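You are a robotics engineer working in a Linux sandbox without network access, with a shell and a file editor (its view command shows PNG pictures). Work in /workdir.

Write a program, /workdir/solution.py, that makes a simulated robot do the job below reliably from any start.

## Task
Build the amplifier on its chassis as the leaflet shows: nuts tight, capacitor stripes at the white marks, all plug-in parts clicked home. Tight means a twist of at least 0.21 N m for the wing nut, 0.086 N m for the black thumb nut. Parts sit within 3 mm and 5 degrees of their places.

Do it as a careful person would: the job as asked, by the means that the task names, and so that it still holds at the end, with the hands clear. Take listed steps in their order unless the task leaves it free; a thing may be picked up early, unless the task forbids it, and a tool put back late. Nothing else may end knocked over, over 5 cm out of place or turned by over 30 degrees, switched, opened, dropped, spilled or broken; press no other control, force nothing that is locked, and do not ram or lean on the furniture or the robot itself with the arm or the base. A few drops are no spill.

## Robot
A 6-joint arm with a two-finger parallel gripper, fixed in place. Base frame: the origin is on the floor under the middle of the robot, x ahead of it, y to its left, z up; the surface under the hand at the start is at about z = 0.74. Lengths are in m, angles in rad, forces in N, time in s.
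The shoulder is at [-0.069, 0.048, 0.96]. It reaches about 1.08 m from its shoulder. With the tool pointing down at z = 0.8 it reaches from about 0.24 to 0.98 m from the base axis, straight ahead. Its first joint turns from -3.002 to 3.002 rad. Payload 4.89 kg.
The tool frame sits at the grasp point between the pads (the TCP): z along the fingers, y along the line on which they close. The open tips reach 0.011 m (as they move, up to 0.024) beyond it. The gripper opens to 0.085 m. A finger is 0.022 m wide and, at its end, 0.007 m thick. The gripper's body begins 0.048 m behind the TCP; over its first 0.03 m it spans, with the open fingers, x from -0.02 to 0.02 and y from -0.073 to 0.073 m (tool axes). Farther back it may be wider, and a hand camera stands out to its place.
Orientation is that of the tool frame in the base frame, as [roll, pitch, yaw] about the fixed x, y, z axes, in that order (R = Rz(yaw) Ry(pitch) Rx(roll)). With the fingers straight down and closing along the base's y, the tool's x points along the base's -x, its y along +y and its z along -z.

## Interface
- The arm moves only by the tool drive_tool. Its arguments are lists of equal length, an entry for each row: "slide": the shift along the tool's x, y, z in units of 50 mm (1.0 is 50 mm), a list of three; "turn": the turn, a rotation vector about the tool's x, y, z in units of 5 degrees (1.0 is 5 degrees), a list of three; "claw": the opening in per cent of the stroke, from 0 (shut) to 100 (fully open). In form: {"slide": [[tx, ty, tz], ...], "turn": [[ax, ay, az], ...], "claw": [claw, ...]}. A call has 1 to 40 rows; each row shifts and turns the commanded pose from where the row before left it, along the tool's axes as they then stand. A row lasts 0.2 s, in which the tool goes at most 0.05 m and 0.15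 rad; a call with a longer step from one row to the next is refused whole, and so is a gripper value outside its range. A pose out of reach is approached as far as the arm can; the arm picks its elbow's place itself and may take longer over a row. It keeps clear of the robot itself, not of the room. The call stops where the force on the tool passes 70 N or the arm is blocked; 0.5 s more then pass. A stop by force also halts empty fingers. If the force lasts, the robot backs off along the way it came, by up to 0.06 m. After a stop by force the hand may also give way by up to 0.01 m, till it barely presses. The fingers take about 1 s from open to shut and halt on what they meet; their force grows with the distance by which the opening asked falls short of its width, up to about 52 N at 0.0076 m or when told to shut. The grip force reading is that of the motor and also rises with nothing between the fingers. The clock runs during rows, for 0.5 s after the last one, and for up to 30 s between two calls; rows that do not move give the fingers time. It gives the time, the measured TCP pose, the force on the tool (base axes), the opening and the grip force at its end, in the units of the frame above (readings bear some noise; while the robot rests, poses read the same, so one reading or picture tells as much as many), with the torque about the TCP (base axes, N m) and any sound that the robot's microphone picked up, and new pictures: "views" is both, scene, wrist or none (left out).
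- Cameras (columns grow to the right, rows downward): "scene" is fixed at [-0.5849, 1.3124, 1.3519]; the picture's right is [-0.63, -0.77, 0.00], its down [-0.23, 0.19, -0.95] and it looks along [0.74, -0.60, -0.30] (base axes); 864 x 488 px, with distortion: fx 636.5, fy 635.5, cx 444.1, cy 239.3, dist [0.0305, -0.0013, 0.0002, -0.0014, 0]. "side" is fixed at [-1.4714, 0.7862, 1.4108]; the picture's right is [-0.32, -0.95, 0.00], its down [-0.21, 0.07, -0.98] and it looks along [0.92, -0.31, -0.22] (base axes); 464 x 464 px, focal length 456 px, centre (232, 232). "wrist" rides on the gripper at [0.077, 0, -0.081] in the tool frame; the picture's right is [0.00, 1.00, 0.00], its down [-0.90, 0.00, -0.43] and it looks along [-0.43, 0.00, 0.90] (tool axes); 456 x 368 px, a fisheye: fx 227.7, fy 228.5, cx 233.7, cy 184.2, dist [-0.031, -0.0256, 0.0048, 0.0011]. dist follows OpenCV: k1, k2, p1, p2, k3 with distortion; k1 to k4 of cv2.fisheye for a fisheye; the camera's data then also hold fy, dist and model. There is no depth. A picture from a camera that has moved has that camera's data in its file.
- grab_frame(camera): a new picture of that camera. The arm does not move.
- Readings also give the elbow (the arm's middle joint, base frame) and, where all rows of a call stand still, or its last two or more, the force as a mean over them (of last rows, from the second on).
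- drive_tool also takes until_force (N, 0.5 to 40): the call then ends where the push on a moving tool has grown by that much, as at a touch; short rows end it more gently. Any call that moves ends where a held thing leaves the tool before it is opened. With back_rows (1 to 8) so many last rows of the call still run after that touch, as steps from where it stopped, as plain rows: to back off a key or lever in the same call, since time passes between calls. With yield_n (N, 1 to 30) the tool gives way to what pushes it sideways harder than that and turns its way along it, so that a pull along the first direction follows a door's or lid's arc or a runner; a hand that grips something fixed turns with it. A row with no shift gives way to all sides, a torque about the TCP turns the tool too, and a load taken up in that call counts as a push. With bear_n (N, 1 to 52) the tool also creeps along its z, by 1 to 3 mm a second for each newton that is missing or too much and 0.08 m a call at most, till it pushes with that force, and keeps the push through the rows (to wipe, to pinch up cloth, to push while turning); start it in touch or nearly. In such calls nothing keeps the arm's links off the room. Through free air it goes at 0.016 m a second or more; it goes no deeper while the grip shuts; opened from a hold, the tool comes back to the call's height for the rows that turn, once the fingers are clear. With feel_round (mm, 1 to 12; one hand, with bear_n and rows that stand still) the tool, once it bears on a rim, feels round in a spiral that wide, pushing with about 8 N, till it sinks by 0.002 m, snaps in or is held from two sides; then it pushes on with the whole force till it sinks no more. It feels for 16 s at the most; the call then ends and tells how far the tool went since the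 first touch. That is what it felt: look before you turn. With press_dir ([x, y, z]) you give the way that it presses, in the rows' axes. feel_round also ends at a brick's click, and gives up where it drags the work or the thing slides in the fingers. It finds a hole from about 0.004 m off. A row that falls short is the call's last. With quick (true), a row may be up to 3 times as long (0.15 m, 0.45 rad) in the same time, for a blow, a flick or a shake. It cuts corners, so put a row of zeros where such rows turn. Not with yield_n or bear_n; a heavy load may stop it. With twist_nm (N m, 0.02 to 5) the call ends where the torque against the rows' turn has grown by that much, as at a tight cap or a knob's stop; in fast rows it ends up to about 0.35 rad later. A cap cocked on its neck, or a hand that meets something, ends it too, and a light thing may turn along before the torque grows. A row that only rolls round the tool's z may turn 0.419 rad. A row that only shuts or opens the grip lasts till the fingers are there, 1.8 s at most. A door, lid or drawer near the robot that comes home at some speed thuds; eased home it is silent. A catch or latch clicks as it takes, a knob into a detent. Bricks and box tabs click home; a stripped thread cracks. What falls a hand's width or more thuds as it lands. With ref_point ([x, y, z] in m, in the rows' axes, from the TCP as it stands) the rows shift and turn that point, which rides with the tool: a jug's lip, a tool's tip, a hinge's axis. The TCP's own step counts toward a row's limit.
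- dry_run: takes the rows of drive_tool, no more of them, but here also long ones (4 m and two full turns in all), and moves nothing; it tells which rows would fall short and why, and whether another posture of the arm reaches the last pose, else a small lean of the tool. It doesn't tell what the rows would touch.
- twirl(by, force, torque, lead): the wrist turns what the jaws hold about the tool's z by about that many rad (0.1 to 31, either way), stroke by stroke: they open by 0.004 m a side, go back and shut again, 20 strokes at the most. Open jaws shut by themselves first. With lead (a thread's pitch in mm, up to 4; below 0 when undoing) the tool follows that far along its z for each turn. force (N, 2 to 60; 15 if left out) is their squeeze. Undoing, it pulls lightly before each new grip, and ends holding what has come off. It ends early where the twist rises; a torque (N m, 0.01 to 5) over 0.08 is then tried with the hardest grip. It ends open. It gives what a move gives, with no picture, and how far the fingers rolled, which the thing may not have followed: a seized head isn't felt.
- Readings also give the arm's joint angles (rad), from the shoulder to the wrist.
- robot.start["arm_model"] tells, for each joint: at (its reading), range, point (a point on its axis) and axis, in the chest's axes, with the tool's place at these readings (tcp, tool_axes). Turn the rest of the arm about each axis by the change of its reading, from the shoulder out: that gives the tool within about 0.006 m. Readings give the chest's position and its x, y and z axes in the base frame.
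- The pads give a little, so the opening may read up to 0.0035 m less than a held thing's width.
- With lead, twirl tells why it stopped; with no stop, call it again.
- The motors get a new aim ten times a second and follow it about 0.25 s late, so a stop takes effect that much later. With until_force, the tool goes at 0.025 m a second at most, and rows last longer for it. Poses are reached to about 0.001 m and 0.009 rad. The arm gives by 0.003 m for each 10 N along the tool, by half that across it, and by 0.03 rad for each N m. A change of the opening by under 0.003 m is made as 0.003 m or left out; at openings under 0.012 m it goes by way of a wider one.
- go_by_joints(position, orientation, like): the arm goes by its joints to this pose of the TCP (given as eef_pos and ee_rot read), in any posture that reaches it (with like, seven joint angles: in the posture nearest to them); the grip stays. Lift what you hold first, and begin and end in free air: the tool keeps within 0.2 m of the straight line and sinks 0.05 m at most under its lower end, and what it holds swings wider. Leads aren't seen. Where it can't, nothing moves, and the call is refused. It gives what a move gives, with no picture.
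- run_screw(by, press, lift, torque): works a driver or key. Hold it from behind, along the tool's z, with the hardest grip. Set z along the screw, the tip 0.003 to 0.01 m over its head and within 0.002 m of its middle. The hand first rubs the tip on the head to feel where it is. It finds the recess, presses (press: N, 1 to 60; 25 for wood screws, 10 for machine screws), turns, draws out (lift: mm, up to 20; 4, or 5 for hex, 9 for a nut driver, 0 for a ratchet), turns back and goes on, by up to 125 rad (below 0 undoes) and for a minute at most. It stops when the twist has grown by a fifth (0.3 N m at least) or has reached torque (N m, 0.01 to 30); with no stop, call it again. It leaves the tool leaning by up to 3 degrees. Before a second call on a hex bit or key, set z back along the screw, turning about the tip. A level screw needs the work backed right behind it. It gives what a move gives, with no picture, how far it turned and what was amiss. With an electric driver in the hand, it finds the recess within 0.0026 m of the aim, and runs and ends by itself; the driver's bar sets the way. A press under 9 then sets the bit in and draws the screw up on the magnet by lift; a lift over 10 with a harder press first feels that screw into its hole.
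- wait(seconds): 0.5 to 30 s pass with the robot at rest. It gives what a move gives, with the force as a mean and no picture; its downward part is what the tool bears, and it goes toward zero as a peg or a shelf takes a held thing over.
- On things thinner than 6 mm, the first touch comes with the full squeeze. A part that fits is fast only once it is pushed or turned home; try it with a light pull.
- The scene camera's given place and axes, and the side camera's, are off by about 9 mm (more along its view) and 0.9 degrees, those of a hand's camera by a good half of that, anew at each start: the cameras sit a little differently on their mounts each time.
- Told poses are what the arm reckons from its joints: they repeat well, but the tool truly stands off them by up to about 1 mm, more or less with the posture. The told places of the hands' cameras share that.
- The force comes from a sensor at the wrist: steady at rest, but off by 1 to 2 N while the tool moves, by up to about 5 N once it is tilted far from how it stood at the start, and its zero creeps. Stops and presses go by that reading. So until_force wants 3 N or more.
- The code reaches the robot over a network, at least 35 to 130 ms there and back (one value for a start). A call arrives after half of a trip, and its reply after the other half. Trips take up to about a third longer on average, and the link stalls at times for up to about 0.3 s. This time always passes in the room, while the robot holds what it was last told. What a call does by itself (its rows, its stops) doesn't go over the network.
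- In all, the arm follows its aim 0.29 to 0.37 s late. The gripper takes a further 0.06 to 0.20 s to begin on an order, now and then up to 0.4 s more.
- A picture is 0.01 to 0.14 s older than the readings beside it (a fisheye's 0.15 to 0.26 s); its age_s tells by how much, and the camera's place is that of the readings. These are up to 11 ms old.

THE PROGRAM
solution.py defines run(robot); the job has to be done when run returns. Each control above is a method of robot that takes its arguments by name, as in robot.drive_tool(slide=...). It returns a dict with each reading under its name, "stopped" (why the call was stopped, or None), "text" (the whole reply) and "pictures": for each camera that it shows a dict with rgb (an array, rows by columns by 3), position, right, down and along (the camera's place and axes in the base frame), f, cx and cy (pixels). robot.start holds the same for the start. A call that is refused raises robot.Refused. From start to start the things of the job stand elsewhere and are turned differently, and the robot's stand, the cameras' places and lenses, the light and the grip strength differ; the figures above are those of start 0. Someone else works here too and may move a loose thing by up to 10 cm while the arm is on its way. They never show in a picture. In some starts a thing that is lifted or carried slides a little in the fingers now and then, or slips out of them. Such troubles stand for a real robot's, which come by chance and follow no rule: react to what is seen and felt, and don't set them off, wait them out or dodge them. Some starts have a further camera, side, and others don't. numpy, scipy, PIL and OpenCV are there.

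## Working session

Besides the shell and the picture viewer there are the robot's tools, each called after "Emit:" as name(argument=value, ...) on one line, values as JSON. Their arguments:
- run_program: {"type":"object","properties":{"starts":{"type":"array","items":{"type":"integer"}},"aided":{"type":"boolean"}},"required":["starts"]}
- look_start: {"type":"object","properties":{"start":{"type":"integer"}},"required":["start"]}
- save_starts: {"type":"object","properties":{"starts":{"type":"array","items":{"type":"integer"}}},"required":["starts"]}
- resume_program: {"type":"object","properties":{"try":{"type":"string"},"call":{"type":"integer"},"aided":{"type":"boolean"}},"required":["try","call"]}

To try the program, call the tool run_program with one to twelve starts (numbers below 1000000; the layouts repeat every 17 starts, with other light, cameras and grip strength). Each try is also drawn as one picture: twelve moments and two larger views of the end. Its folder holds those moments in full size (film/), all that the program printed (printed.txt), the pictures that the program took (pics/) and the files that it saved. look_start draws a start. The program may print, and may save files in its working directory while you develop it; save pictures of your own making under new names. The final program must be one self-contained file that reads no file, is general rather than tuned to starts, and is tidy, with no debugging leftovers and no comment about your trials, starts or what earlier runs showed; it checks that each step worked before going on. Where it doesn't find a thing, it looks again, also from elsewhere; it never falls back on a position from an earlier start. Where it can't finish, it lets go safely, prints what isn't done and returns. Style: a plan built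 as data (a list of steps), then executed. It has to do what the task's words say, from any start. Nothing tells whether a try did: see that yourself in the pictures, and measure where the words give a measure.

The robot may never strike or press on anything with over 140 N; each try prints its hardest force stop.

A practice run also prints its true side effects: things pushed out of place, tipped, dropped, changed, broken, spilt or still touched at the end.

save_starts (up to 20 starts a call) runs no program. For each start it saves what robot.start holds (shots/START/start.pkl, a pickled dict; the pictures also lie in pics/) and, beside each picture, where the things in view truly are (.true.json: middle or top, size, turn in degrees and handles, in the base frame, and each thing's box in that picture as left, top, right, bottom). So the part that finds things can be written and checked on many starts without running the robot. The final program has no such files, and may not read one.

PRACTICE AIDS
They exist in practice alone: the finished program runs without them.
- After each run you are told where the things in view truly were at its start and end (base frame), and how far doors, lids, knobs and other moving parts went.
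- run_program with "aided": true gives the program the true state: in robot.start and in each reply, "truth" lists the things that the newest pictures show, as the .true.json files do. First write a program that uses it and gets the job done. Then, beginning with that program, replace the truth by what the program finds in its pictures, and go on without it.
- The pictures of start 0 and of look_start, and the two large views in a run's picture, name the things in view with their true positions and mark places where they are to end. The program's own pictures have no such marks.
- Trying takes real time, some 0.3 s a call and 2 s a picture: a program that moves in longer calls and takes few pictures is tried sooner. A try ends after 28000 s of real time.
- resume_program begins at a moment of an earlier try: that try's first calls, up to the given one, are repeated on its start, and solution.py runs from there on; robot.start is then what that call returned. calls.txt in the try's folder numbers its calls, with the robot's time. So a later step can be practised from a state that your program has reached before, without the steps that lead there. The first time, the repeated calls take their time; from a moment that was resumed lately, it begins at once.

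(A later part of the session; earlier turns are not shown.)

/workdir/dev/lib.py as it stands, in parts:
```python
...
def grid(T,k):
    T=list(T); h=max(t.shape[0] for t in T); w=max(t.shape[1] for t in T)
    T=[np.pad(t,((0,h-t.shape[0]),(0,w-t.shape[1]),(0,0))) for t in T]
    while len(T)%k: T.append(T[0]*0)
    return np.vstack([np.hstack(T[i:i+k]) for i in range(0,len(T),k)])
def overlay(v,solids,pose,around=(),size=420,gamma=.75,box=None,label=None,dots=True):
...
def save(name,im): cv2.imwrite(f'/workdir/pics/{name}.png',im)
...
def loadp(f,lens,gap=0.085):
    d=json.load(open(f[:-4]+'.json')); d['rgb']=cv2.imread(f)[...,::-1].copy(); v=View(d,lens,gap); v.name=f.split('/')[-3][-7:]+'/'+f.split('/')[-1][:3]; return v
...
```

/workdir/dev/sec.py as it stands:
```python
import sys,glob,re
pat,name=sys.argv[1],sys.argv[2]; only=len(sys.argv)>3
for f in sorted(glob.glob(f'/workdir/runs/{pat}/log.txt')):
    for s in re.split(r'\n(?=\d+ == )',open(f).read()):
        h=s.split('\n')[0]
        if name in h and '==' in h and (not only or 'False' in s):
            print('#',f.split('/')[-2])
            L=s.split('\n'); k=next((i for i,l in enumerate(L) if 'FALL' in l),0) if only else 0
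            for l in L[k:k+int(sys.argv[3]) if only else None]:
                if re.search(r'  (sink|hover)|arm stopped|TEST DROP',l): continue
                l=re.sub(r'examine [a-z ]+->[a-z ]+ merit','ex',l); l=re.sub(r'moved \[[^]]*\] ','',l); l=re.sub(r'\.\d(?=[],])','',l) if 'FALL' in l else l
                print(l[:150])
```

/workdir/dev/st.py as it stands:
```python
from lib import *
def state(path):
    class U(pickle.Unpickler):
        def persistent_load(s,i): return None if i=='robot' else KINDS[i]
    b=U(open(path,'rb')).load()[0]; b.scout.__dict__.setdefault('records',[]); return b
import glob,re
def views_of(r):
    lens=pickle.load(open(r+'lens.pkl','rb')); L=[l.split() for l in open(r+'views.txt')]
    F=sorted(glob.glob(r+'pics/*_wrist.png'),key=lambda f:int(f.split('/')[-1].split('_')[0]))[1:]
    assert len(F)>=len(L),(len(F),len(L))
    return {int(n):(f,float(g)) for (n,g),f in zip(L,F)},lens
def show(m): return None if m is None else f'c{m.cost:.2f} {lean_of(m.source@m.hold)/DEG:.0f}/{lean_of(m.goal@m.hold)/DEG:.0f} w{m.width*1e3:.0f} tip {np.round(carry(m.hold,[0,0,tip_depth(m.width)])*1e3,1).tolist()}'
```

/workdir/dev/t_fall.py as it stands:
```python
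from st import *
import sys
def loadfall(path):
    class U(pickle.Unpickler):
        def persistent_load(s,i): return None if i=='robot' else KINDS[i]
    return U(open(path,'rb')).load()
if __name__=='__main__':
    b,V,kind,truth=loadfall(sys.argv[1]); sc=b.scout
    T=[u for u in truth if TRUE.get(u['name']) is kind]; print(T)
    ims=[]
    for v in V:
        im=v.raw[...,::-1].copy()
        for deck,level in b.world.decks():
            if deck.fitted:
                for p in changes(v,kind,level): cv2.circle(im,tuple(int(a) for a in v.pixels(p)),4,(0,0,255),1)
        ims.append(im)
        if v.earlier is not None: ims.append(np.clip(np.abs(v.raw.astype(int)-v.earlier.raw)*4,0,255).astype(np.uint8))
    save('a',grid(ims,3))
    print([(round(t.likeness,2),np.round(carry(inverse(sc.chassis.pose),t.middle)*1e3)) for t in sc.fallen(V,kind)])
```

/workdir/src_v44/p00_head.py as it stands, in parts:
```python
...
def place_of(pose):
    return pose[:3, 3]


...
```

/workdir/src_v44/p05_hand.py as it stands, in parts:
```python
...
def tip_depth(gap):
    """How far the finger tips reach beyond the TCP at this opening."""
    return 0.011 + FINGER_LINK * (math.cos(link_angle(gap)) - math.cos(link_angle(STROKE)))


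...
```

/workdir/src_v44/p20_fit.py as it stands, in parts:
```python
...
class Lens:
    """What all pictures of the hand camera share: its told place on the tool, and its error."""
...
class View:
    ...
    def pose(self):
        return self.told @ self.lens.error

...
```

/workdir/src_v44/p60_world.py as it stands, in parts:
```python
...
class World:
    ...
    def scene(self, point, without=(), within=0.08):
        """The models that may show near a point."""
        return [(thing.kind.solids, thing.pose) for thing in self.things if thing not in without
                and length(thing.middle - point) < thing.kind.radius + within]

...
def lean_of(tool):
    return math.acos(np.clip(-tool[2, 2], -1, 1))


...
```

```bash
cd /workdir; python dev/sec.py '045*' 'main board' 7 | cut -c1-140; python dev/sec.py '045*' 'rubber pad' 8| cut -c1-140;  python dev/sec.py '045*' 'clamp disc' 8| cut -c1-140
```

```text
# 045_start62
992   FALL at [30, -10, 157] truly [([106, 76, 51], 13)]
998  ex 0.84 at [106.6, 79.9, 29.1] z [-0.1, -0.2, -1.0]  | true ain board d[2.9, 2.3, -22.3] tilt 13
998 !! Setback: there is no room to grip the main board.
1005  ex 0.92 at [106.6, 74.7, 52.7] z [-0.1, 0.2, 1.0]  | true ain board d[-0.7, -1.4, 1.4] tilt 13
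1005 !! Setback: there is no room to grip the main board.
1006 RESULT main board False

# 045_start63
1053   FALL at [138, 108, 107] truly [([309, 183, 12], 0)]
1059  ex 1.31 at [309.4, 183.3, 13.0] z [0.0, -0.0, 1.0]  | true ain board d[-0.4, -0.2, 0.5] tilt 0
1059 !! Setback: there is no room to grip the main board.
1066  ex 1.32 at [309.5, 183.3, 13.0] z [-0.0, 0.0, 1.0]  | true ain board d[-0.3, -0.3, 0.5] tilt 0
1066 !! Setback: there is no room to grip the main board.
1067 RESULT main board False

# 045_start64
1114   FALL at [417, 215, 253] truly [([433, 231, 12], 0)]
1120  ex 1.03 at [435.2, 233.0, 13.0] z [0.0, -0.0, 1.0]  | true ain board d[2.0, -0.2, 0.1] tilt 0
1120 !! Setback: there is no room to grip the main board.
1127  ex 1.04 at [435.3, 232.8, 13.0] z [-0.0, 0.0, 1.0]  | true ain board d[1.9, -0.3, 0.1] tilt 0
1127 !! Setback: there is no room to grip the main board.
1128 RESULT main board False

# 045_start67
1215   FALL at [26, -28, 225] truly [([113, 98, 49], 16)]
1221  ex 0.85 at [112.5, 92.4, 25.3] z [0.2, 0.2, -1.0]  | true ain board d[-5.7, 0.9, -24.0] tilt 16
1221 !! Setback: there is no room to grip the main board.
1228  ex 0.95 at [112.5, 92.6, 25.2] z [0.2, 0.2, -1.0]  | true ain board d[-5.5, 1.0, -24.1] tilt 16
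1228 !! Setback: there is no room to grip the main board.
1229 RESULT main board False

# 045_start68
1317   FALL at [31, 0, 109] truly [([131, 72, 52], 17)]
1323  ex 0.85 at [131.5, 79.3, 28.0] z [-0.0, -0.3, -1.0]  
1323 !! Setback: there is no room to grip the main board.
1330  ex 0.92 at [131.2, 79.4, 28.2] z [-0.0, -0.3, -1.0]  | true ain board d[4.3, 4.8, -24.1] tilt 17
1330 !! Setback: there is no room to grip the main board.
1331 RESULT main board False

# 045_start69
1113   FALL at [31, 3, 109] truly [([38, -12, 32], 9)]
1119  ex 1.09 at [38.9, -13.0, 33.1] z [0.0, -0.2, 1.0]  | true ain board d[-0.4, -0.6, 0.5] tilt 9
1119 !! Setback: there is no room to grip the main board.
1126  ex 1.05 at [38.9, -13.0, 33.1] z [0.0, -0.2, 1.0]  | true ain board d[-0.5, -0.6, 0.6] tilt 9
1126 !! Setback: there is no room to grip the main board.
1127 RESULT main board False

# 045_start70
1231   FALL at [27, -7, 158] truly [([43, -22, 41], 1)]
1237  ex 1.03 at [43.4, -22.7, 17.3] z [0.0, -0.0, -1.0]  | true ain board d[-0.3, 0.1, -24.1] tilt 1
1237  take cost 0.66 lean 1/61 w20 tip [-15.0, -0.0, 19.0]
1241   stop: stopped in row 8: the force on the tool changed by as much a [-0.7, 0.3, 1.1] 0.0272
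1242   stop: stopped in row 3: the force on the tool changed by as much a [-0.8, 0.1, 1.5] 0.0272
1242 !! Setback: the fingers met something over the main board.
1249  ex 1.03 at [43.3, -22.9, 17.3] z [0.0, -0.0, -1.0]  | true ain board d[-0.5, 0.1, -24.0] tilt 1
# 045_start72
1127   FALL at [24, -0, 110] truly []
1133  ex 0.93 at [64.4, 7.3, 15.2] z [0.1, -0.1, -1.0]  
1133 !! Setback: there is no room to grip the main board.
1140  ex 0.96 at [64.5, 7.7, 15.4] z [0.1, -0.1, -1.0]  
1140 !! Setback: there is no room to grip the main board.
1141 RESULT main board False

# 045_start73
1014   FALL at [51, 14, 179] truly [([130, 64, 50], 11)]
1020  ex 0.93 at [131.1, 69.4, 26.9] z [-0.2, -0.1, -1.0]  | true ain board d[4.1, 3.3, -23.1] tilt 11
1020  take cost 1.02 lean 11/11 w20 tip [-15.0, -2.0, 20.0]
1024   stop: stopped in row 3: the force on the tool changed by as much a [-0.1, -0.5, 0.5] 0.0268
1025   stop: stopped in row 3: the force on the tool changed by as much a [0.5, -0.7, 0.8] 0.0268
1025 !! Setback: the fingers met something over the main board.
1032  ex 0.92 at [131.0, 69.3, 26.7] z [-0.2, -0.1, -1.0]  | true ain board d[4.0, 3.4, -23.3] tilt 11
# 045_start66
573   FALL at [-139, -0, 90] truly [([-281, -25, 17], 35)]
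579  ex 1.33 at [-280.8, -24.8, 17.2] z [-0.6, -0.1, 0.8]  | true ubber pad d[0.6, 0.2, -0.6] tilt 35
579 !! Setback: there is no room to grip the rubber pad.
586  ex 1.11 at [-280.7, -24.9, 17.4] z [-0.6, -0.0, 0.8]  | true ubber pad d[0.6, 0.1, -0.4] tilt 35
586 !! Setback: there is no room to grip the rubber pad.
587 RESULT rubber pad False
# 045_start65
166   FALL at [-142, 4, 117] truly [([-297, 2, 12], 27)]
172  ex 0.94 at [-297.2, 2.4, 12.3] z [-0.5, -0.0, 0.9]  | true lamp disc d[-0.0, -0.5, 0.3] tilt 27
172  take cost 0.12 lean 13/15 w48 tip [-8.0, -0.2, 0.8]
181 !! Setback: the fingers did not close on the clamp disc.
188  ex 0.78 at [-294.4, 8.8, 8.2] z [-0.2, 0.2, 1.0]  | true lamp disc d[0.5, 0.1, 0.3] tilt 16
188  take cost 0.03 lean 16/0 w48 tip [0.0, 0.0, 1.0]
197 !! Setback: the fingers did not close on the clamp disc.
198 RESULT clamp disc False
# 045_start66
443   FALL at [-116, -0, 120] truly [([-265, 55, 7], 14)]
449  ex 1.08 at [-264.8, 56.8, 7.3] z [-0.2, 0.2, 1.0]  | true lamp disc d[0.8, 0.6, -0.6] tilt 14
449  take cost -0.14 lean 14/0 w48 tip [-8.0, 0.0, 1.0]
458 !! Setback: the fingers did not close on the clamp disc.
465  ex 1.14 at [-264.7, 54.4, 7.2] z [-0.2, 0.2, 1.0]  | true lamp disc d[1.1, 0.8, 0.4] tilt 14
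465  take cost -0.12 lean 14/0 w48 tip [-8.0, 0.0, 1.0]
474 !! Setback: the fingers did not close on the clamp disc.
475 RESULT clamp disc False
```

```bash
cd /workdir; grep -h -A4 "== wing nut" runs/042*/log.txt | grep take | cut -c1-100; cat > dev/t_ex.py <<'E'
from t_fall import *
ims=[]
for a in sys.argv[1:]:
    r,n=a.split(':'); b,V,t,p0,truth=loadfall(glob.glob(f'/workdir/runs/*_start{r}/ex{int(n):04d}.pkl')[-1])
    print(a,t.pose[2,:3].round(2))
    ims+=[overlay(v,t.kind.solids,t.pose,b.world.scene(t.middle,[t]),size=230,dots=d,label=a) for d in (False,True) for v in (V*3)[:3]]
save('a',grid(ims,6))
E
cd dev; python t_ex.py 63:259 63:274 73:649 65:130
```

```text
167  take cost -0.42 lean 15/60 w32 tip [0.0, -2.6, 11.5]
194  take cost -0.35 lean 15/60 w32 tip [0.0, -2.6, 11.5]
166  take cost -0.40 lean 15/60 w32 tip [-0.0, 2.6, 11.5]
166  take cost -0.01 lean 15/60 w32 tip [-0.0, -0.7, 12.1]
190  take cost 0.16 lean 60/45 w32 tip [0.0, 2.2, 17.9]
203  take cost 1.93 lean 30/45 w4 tip [0.0, 2.4, 14.9]
163  take cost -0.81 lean 0/0 w32 tip [-0.0, -5.0, 12.2]
207  take cost -1.00 lean 0/0 w32 tip [0.0, -0.0, 7.0]
225  take cost 2.10 lean 0/16 w16 tip [-1.6, -1.5, 8.0]
238  take cost 2.29 lean 30/45 w4 tip [-0.0, 6.4, 8.0]
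307  take cost -0.06 lean 15/61 w32 tip [0.7, 2.5, 11.5]
166  take cost -0.37 lean 15/60 w32 tip [-0.0, 2.6, 11.5]
225  take cost -0.42 lean 15/60 w32 tip [-0.0, -2.6, 11.5]
166  take cost 0.02 lean 30/45 w32 tip [-0.0, 0.2, 7.7]
164  take cost -0.19 lean 30/45 w32 tip [0.0, -0.2, 7.7]
166  take cost -0.33 lean 15/60 w32 tip [-0.0, -2.6, 11.5]
183  take cost 1.52 lean 0/16 w16 tip [-0.6, -1.9, 8.0]
196  take cost 1.51 lean 0/16 w16 tip [-0.6, -1.9, 8.0]
209  take cost 1.50 lean 15/1 w16 tip [0.0, 2.8, 8.0]
246  take cost -0.11 lean 15/61 w32 tip [0.7, -2.5, 11.5]
259  take cost -0.11 lean 15/61 w32 tip [0.7, -2.5, 11.5]
161  take cost -0.38 lean 15/60 w32 tip [0.0, -2.6, 11.5]
178  take cost 0.10 lean 15/61 w32 tip [0.1, 0.3, 12.3]
191  take cost 1.50 lean 15/1 w16 tip [0.0, 2.8, 8.0]
163  take cost -0.18 lean 30/45 w32 tip [-0.0, 0.2, 7.7]
63:259 [-0.29  0.96  0.02]
63:274 [-0.28  0.96 -0.  ]
73:649 [-0.28  0.96 -0.  ]
65:130 [ 0.    0.83 -0.56]
```

View /workdir/pics/a.png

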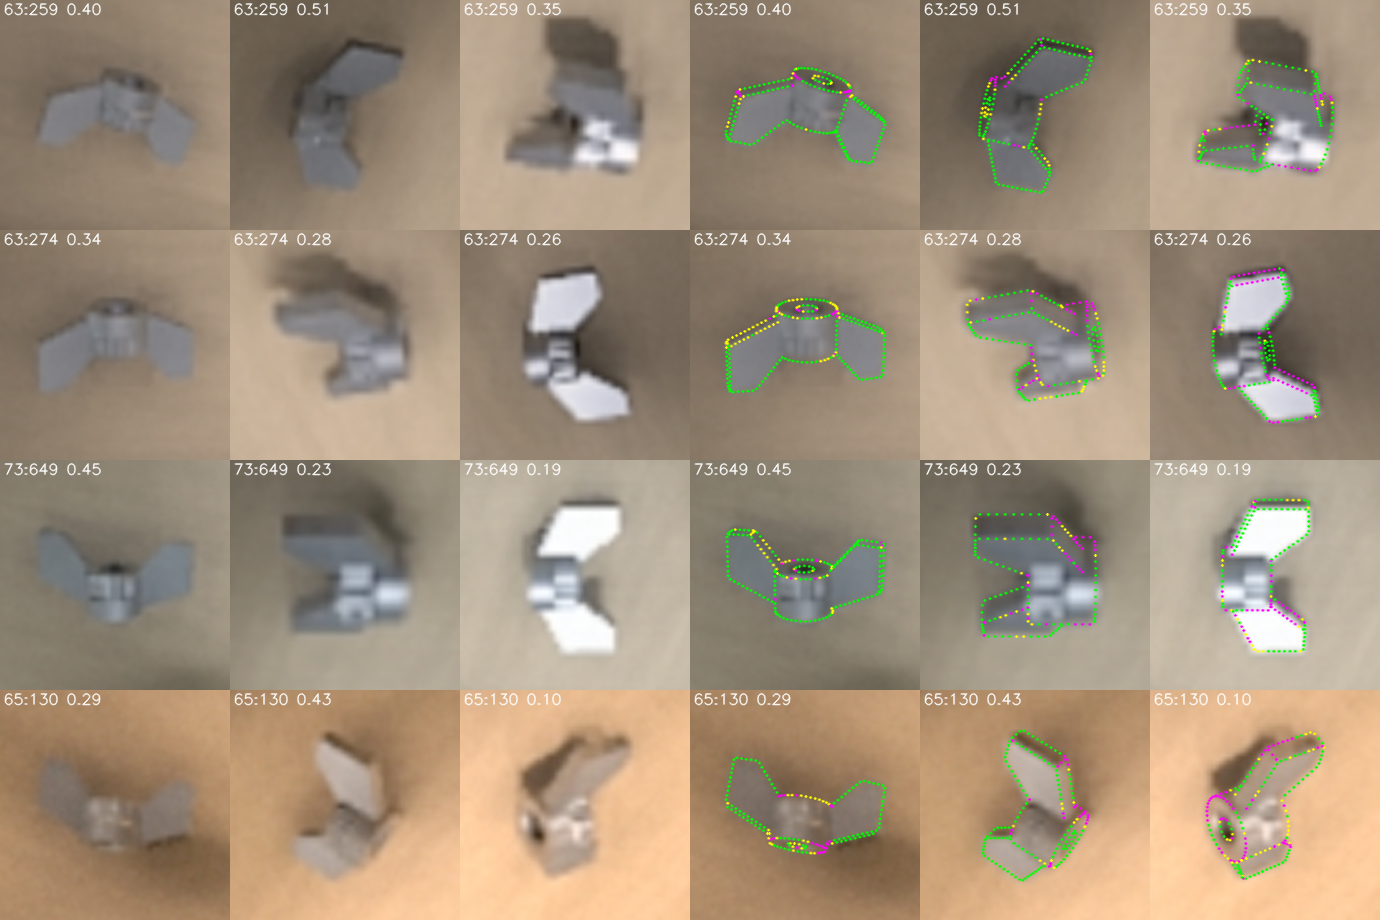

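```bash
cd /workdir; python dev/sec.py '045*' 'fuse real' 7 | cut -c1-135; cd dev; python t_ex.py 65:172 65:188 66:449 66:579
```

```text
# 045_start62
116   FALL at [399, -63, 81] truly [([397, -75, 12], 160), ([395, -44, 12], 45)]
122  ex 0.73 at [395.7, 66.5, 3.1] z [1.0, 0.0, -0.0]  | true fier card d[7.3, -6.2, -3.2] tilt 90
122 !! Setback: there is no room to grip the fuse.
129  ex 0.85 at [400.4, 74.6, 7.7] z [1.0, -0.0, 0.0]  | true fier card d[16.3, -3.8, 1.4] tilt 90
129 !! Setback: there is no room to grip the fuse.
130 RESULT fuse False
# 045_start63
944   FALL at [229, -5, 100] truly [([436, -145, 2], 72)]
950  ex 0.43 at [380.0, 161.6, 5.1] z [1.0, 0.0, -0.0] DOUBT 
956  ex 0.40 at [305.6, 126.2, 0.9] z [-1.0, -0.0, -0.1] DOUBT 
962  ex 0.29 at [307.6, 177.5, 2.3] z [-1.0, -0.0, -0.1] DOUBT 
986  ex 0.46 at [307.0, 125.1, 3.1] z [1.0, -0.0, -0.0] DOUBT 
992  ex 0.98 at [363.0, 163.7, 5.1] z [1.0, 0.0, -0.0]  
992 !! Setback: there is no room to grip the fuse.
# 045_start64
960   FALL at [-19, -18, 114] truly [([60, -7, 20], 75), ([61, 24, 20], 15)]
966  ex -0.09 at [60.9, -5.8, 18.8] z [-0.9, -0.0, 0.4] DOUBT | true amic fuse d[1.1, 0.6, -2.1] tilt 75
972  ex 0.06 at [61.2, 26.0, 17.7] z [-0.9, 0.0, 0.4] DOUBT | true amic fuse d[0.9, 1.6, -3.2] tilt 15
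978  ex 0.50 at [-68.0, 238.9, 3.1] z [1.0, 0.0, 0.0]  
978 !! Setback: there is no room to grip the fuse.
985  ex 0.48 at [-87.1, 240.9, 3.1] z [1.0, 0.0, 0.0] DOUBT 
993   FALL at [-19, -18, 114] truly [([60, -7, 20], 75), ([61, 24, 20], 15)]
# 045_start65
287   FALL at [199, 31, 103] truly [([426, -37, 7], 135), ([390, -70, 3], 179)]
293  ex 0.29 at [267.6, 178.3, 5.1] z [1.0, 0.0, 0.0] DOUBT 
299  ex 0.27 at [47.8, 138.8, 7.7] z [1.0, -0.0, -0.0] DOUBT | true fier card d[5.5, -4.9, 0.7] tilt 90
305  ex 0.37 at [-43.8, 237.5, 3.1] z [1.0, 0.0, 0.0] DOUBT 
329  ex 0.39 at [267.2, 178.5, 5.1] z [1.0, 0.0, -0.0] DOUBT 
335  ex 0.37 at [288.0, 226.1, 5.1] z [1.0, -0.0, -0.0] DOUBT 
341  ex 0.41 at [112.1, -57.4, 3.1] z [1.0, 0.0, 0.0] DOUBT 
# 045_start66
396   FALL at [7, -0, 114] truly [([316, 167, 2], 5), ([186, 125, 2], 86)]
402  ex -0.07 at [169.6, 61.7, 11.3] z [1.0, -0.0, 0.0] DOUBT 
408  ex 0.52 at [126.1, 135.1, 3.1] z [1.0, 0.0, 0.0]  | true fier card d[5.2, -17.0, -3.7] tilt 90
408 !! Setback: there is no room to grip the fuse.
415  ex 0.52 at [122.4, 132.1, 3.1] z [1.0, 0.0, 0.0]  | true fier card d[0.4, -16.5, -3.7] tilt 90
415 !! Setback: there is no room to grip the fuse.
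416 RESULT fuse False
# 045_start69
424   FALL at [9, -17, 112] truly [([178, -55, 15], 32), ([168, -30, 2], 126)]
430  ex 0.99 at [213.2, 14.7, 9.3] z [1.0, 0.0, -0.1]  | true fier card d[-11.5, 10.8, 2.7] tilt 90
430 !! Setback: there is no room to grip the fuse.
437  ex 0.57 at [208.9, 15.6, 5.4] z [1.0, 0.0, 0.0]  | true fier card d[-13.9, 14.5, -1.2] tilt 90
437 !! Setback: there is no room to grip the fuse.
438 RESULT fuse False
# 045_start71
340   FALL at [124, -11, 107] truly [([536, -40, 2], 6), ([296, -65, 21], 18)]
346  ex 0.43 at [71.6, -141.2, 7.7] z [1.0, 0.0, 0.0] DOUBT | true fier card d[-2.5, 2.6, 0.9] tilt 90
352  ex 0.58 at [72.9, -133.0, 7.7] z [1.0, 0.0, 0.0]  | true fier card d[5.7, 1.4, 0.9] tilt 90
352 !! Setback: there is no room to grip the fuse.
359  ex 0.73 at [75.8, -136.6, 7.7] z [1.0, 0.0, -0.0]  | true fier card d[2.2, -1.5, 0.9] tilt 90
359 !! Setback: there is no room to grip the fuse.
360 RESULT fuse False
# 045_start72
123   FALL at [-18, -18, 114] truly [([110, -7, 20], 105), ([107, 24, 20], 16)]
129  ex 0.51 at [-81.7, -127.7, 3.1] z [1.0, 0.0, 0.0]  | true fier card d[-9.6, -3.8, -3.4] tilt 90
129 !! Setback: there is no room to grip the fuse.
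136  ex 0.56 at [-92.0, -131.3, 6.9] z [-1.0, -0.0, -0.1]  | true fier card d[-19.5, 0.9, 0.4] tilt 90
136 !! Setback: there is no room to grip the fuse.
137 RESULT fuse False
65:172 [-0.46 -0.01  0.89]
65:188 [-0.21  0.19  0.96]
66:449 [-0.18  0.17  0.97]
66:579 [-0.57 -0.06  0.82]
```

View /workdir/pics/a.png

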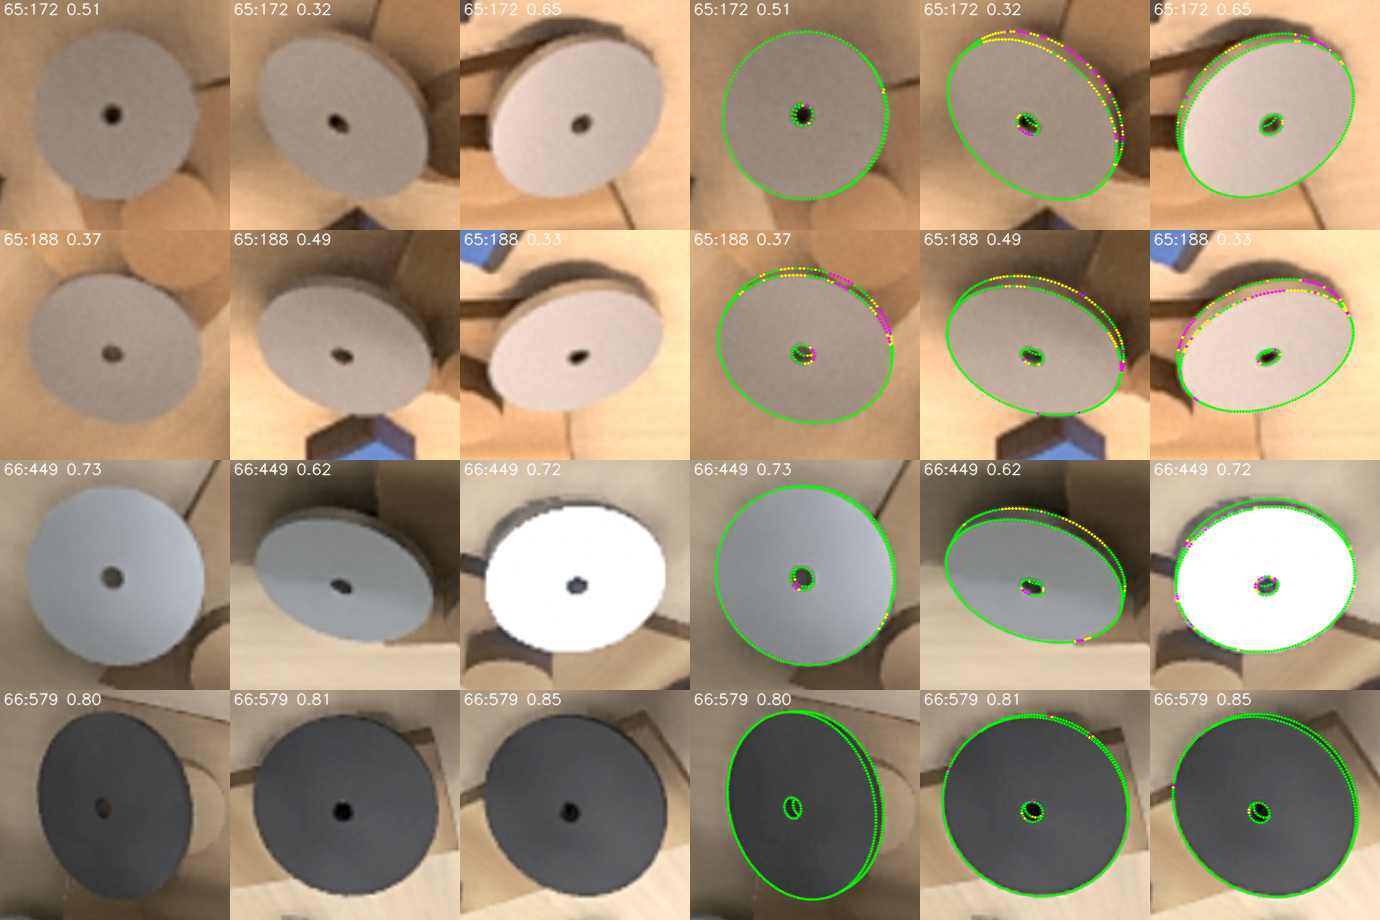

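```bash
cd /workdir; grep -h -A3 "== back fuse" runs/045*/log.txt | grep examine | cut -c1-160; diff <(grep -A14 "def identify" src_v43/p75_scout.py) <(grep -A14 "def identify" src/p75_scout.py); grep -A2 "^FUSE\|Grip(Z, 32" runs/042_start46/../../src_v41/p30_models.py | head -8
```

```text
98  examine fuse->fuse merit 0.91 at [399.2, -64.4, 13.1] moved [0.1, -0.1, 0.0] z [1.0, 0.0, 0.0]  | true amic fuse d[-1.1, -1.0, 0.8] tilt 14
925  examine fuse->fuse merit 0.86 at [474.7, -112.1, 13.1] moved [-1.0, 1.2, -0.0] z [1.0, -0.0, 0.0]  | true amic fuse d[-0.5, 0.1, 0.6] tilt 14
941  examine fuse->fuse merit 1.02 at [411.0, -28.1, 13.1] moved [-0.4, -0.5, -0.0] z [1.0, -0.0, -0.0]  | true amic fuse d[1.2, -0.3, 0.2] tilt 14
268  examine fuse->fuse merit 0.88 at [466.5, -27.7, 13.1] moved [0.0, 0.5, -0.0] z [1.0, -0.0, -0.0]  | true amic fuse d[0.0, -0.5, 0.1] tilt 14
377  examine fuse->fuse merit 0.83 at [482.9, 63.1, 13.1] moved [-1.3, 0.1, -0.0] z [1.0, 0.0, -0.0]  | true amic fuse d[1.1, 0.4, 0.3] tilt 14
44  examine fuse->fuse merit 0.73 at [468.6, -59.6, 13.1] moved [-0.0, 1.4, -0.0] z [1.0, 0.0, -0.0]  | true amic fuse d[0.8, 1.5, -0.2] tilt 14
252  examine fuse->fuse merit 1.04 at [435.9, -25.4, 13.1] moved [-0.6, 0.2, -0.0] z [1.0, -0.0, 0.0]  | true amic fuse d[-0.5, 0.2, -0.2] tilt 14
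405  examine fuse->fuse merit 0.99 at [366.3, -129.9, 13.1] moved [-0.6, 0.6, -0.0] z [1.0, 0.0, -0.0]  | true amic fuse d[-1.3, -0.6, 0.5] tilt 14
838  examine fuse->fuse merit 0.70 at [498.0, -48.7, 13.1] moved [-0.2, 0.2, -0.0] z [1.0, -0.0, -0.0]  | true amic fuse d[-0.5, 0.1, 0.7] tilt 14
321  examine fuse->fuse merit 0.64 at [471.8, -196.1, 13.1] moved [0.5, 0.6, -0.0] z [1.0, 0.0, -0.0]  | true amic fuse d[-0.7, 1.1, 0.3] tilt 14
104  examine fuse->fuse merit 0.89 at [405.2, -49.8, 13.1] moved [-0.0, -0.0, 0.0] z [1.0, 0.0, -0.0]  | true amic fuse d[-0.2, 0.0, 0.6] tilt 14
185  examine fuse->fuse merit 0.98 at [473.0, 46.0, 13.1] moved [-0.3, 0.4, -0.0] z [1.0, 0.0, -0.0]  | true amic fuse d[0.6, -0.7, 0.1] tilt 14
4,5d3
<         decks = [level for deck, level in self.world.decks()
<                  if deck is not thing and deck.covers(thing.middle, 0.5 * thing.kind.radius)]
7,13c5,6
<             levels = [self.world.level + rest for rest in kind.rests]
<             if self.chassis.covers(thing.middle, 0):
<                 levels = decks + [thing.kind.lowest(thing.pose)]
<             elif thing.fell:
<                 levels += decks
<             for level, stance in itertools.product(levels, kind.stances):
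<                 likeness, pose = recognise(views, kind, thing.middle, level, 0.008, around, [stance])
---
>             for rest, stance in itertools.product(kind.rests, kind.stances):
>                 likeness, pose = recognise(views, kind, thing.middle, self.world.level + rest, 0.008, around, [stance])
15a9,15
>         thing.merit, fit, thing.kind, thing.pose = max(found, key=lambda option: option[0])
>         if len(views) > 1:
>             askew, better = fit_pose(views, thing.kind.solids, thing.pose, ASKEW, around, WIDE_TO_FINE)
>             thing.merit += max(0, better - fit - 0.15)
>             if better > fit + 0.3 and length(as_six(inverse(thing.pose) @ askew)[3:]) > 6 * DEG:
>                 thing.pose = askew
> 
FUSE = Kind('fuse', PALE, [
    Solid('white', 5.8, (6.7, 25.3)), Solid('steel', 6.2, (0, 6.7)), Solid('steel', 6.2, (25.3, 32))],
    [Grip(Z, 32, (-2, -2, 16), (2, 2, 16))], (X_UP,),
    twins=SPINS, two_ended=True, cylinder=True, rests=(0.01, 0.0))
RELAY = Kind('relay', 'blue', [Solid('black', (28.8, 12.8), (0, 3.5)), Solid('blue', (28.3, 12), (3.5, 26.3))],
```

```bash
cd /workdir; grep -h -A6 "== back fuse" runs/045*/log.txt | grep -E "take|hover" | cut -c1-120 | head -8; cd dev; python - <<'E'
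from st import *
lens=Lens()
for n in (848,896):
    v=loadp(f'/workdir/runs/046_start77/pics/{n}_wrist.png',lens,.039); print(n,place_of(v.tool),lean_of(v.tool)/DEG, place_of(v.tool)[2]-HOVER-tip_depth(.032))
for n in (844,846,892,894):
    v=loadp(f'/workdir/runs/046_start77/pics/{n}_wrist.png',lens); print(n,v.eye,lean_of(v.tool)/DEG)
E
```

```text
98  take cost -0.99 lean 0/0 w32 tip [-4.0, -0.0, 16.0]
925  take cost -0.99 lean 0/0 w32 tip [-4.0, 0.0, 16.0]
934    hover [-0.0, -0.3, -0.0] 0.31 last 0.34 gap 0.032 F [0.9, -1.1, -0.6]
941  take cost -0.99 lean 0/0 w32 tip [-4.0, 0.0, 16.0]
950    hover [0.0, -0.0, 0.0] 0.35 last 0.18 gap 0.0319 F [0.8, 0.2, -0.9]
268  take cost -0.98 lean 0/0 w32 tip [-4.0, 0.0, 16.0]
277    hover [0.1, -0.2, -0.0] 0.30 last 0.34 gap 0.032 F [-0.6, 0.6, -0.2]
377  take cost -0.98 lean 0/0 w32 tip [-4.0, -0.0, 16.0]
848 [0.9133 0.1591 0.8206] 0.07350683252658781 0.7519769152025174
896 [0.9388 0.165  0.8202] 15.035489858391047 0.7515351781767368
844 [0.8583 0.1447 0.9064] 0.3966807161491711
846 [0.8807 0.2789 0.8609] 28.732044793572683
892 [0.9032 0.206  0.9076] 0.15439135518794206
894 [0.8559 0.0791 0.8619] 28.39509757020622
```

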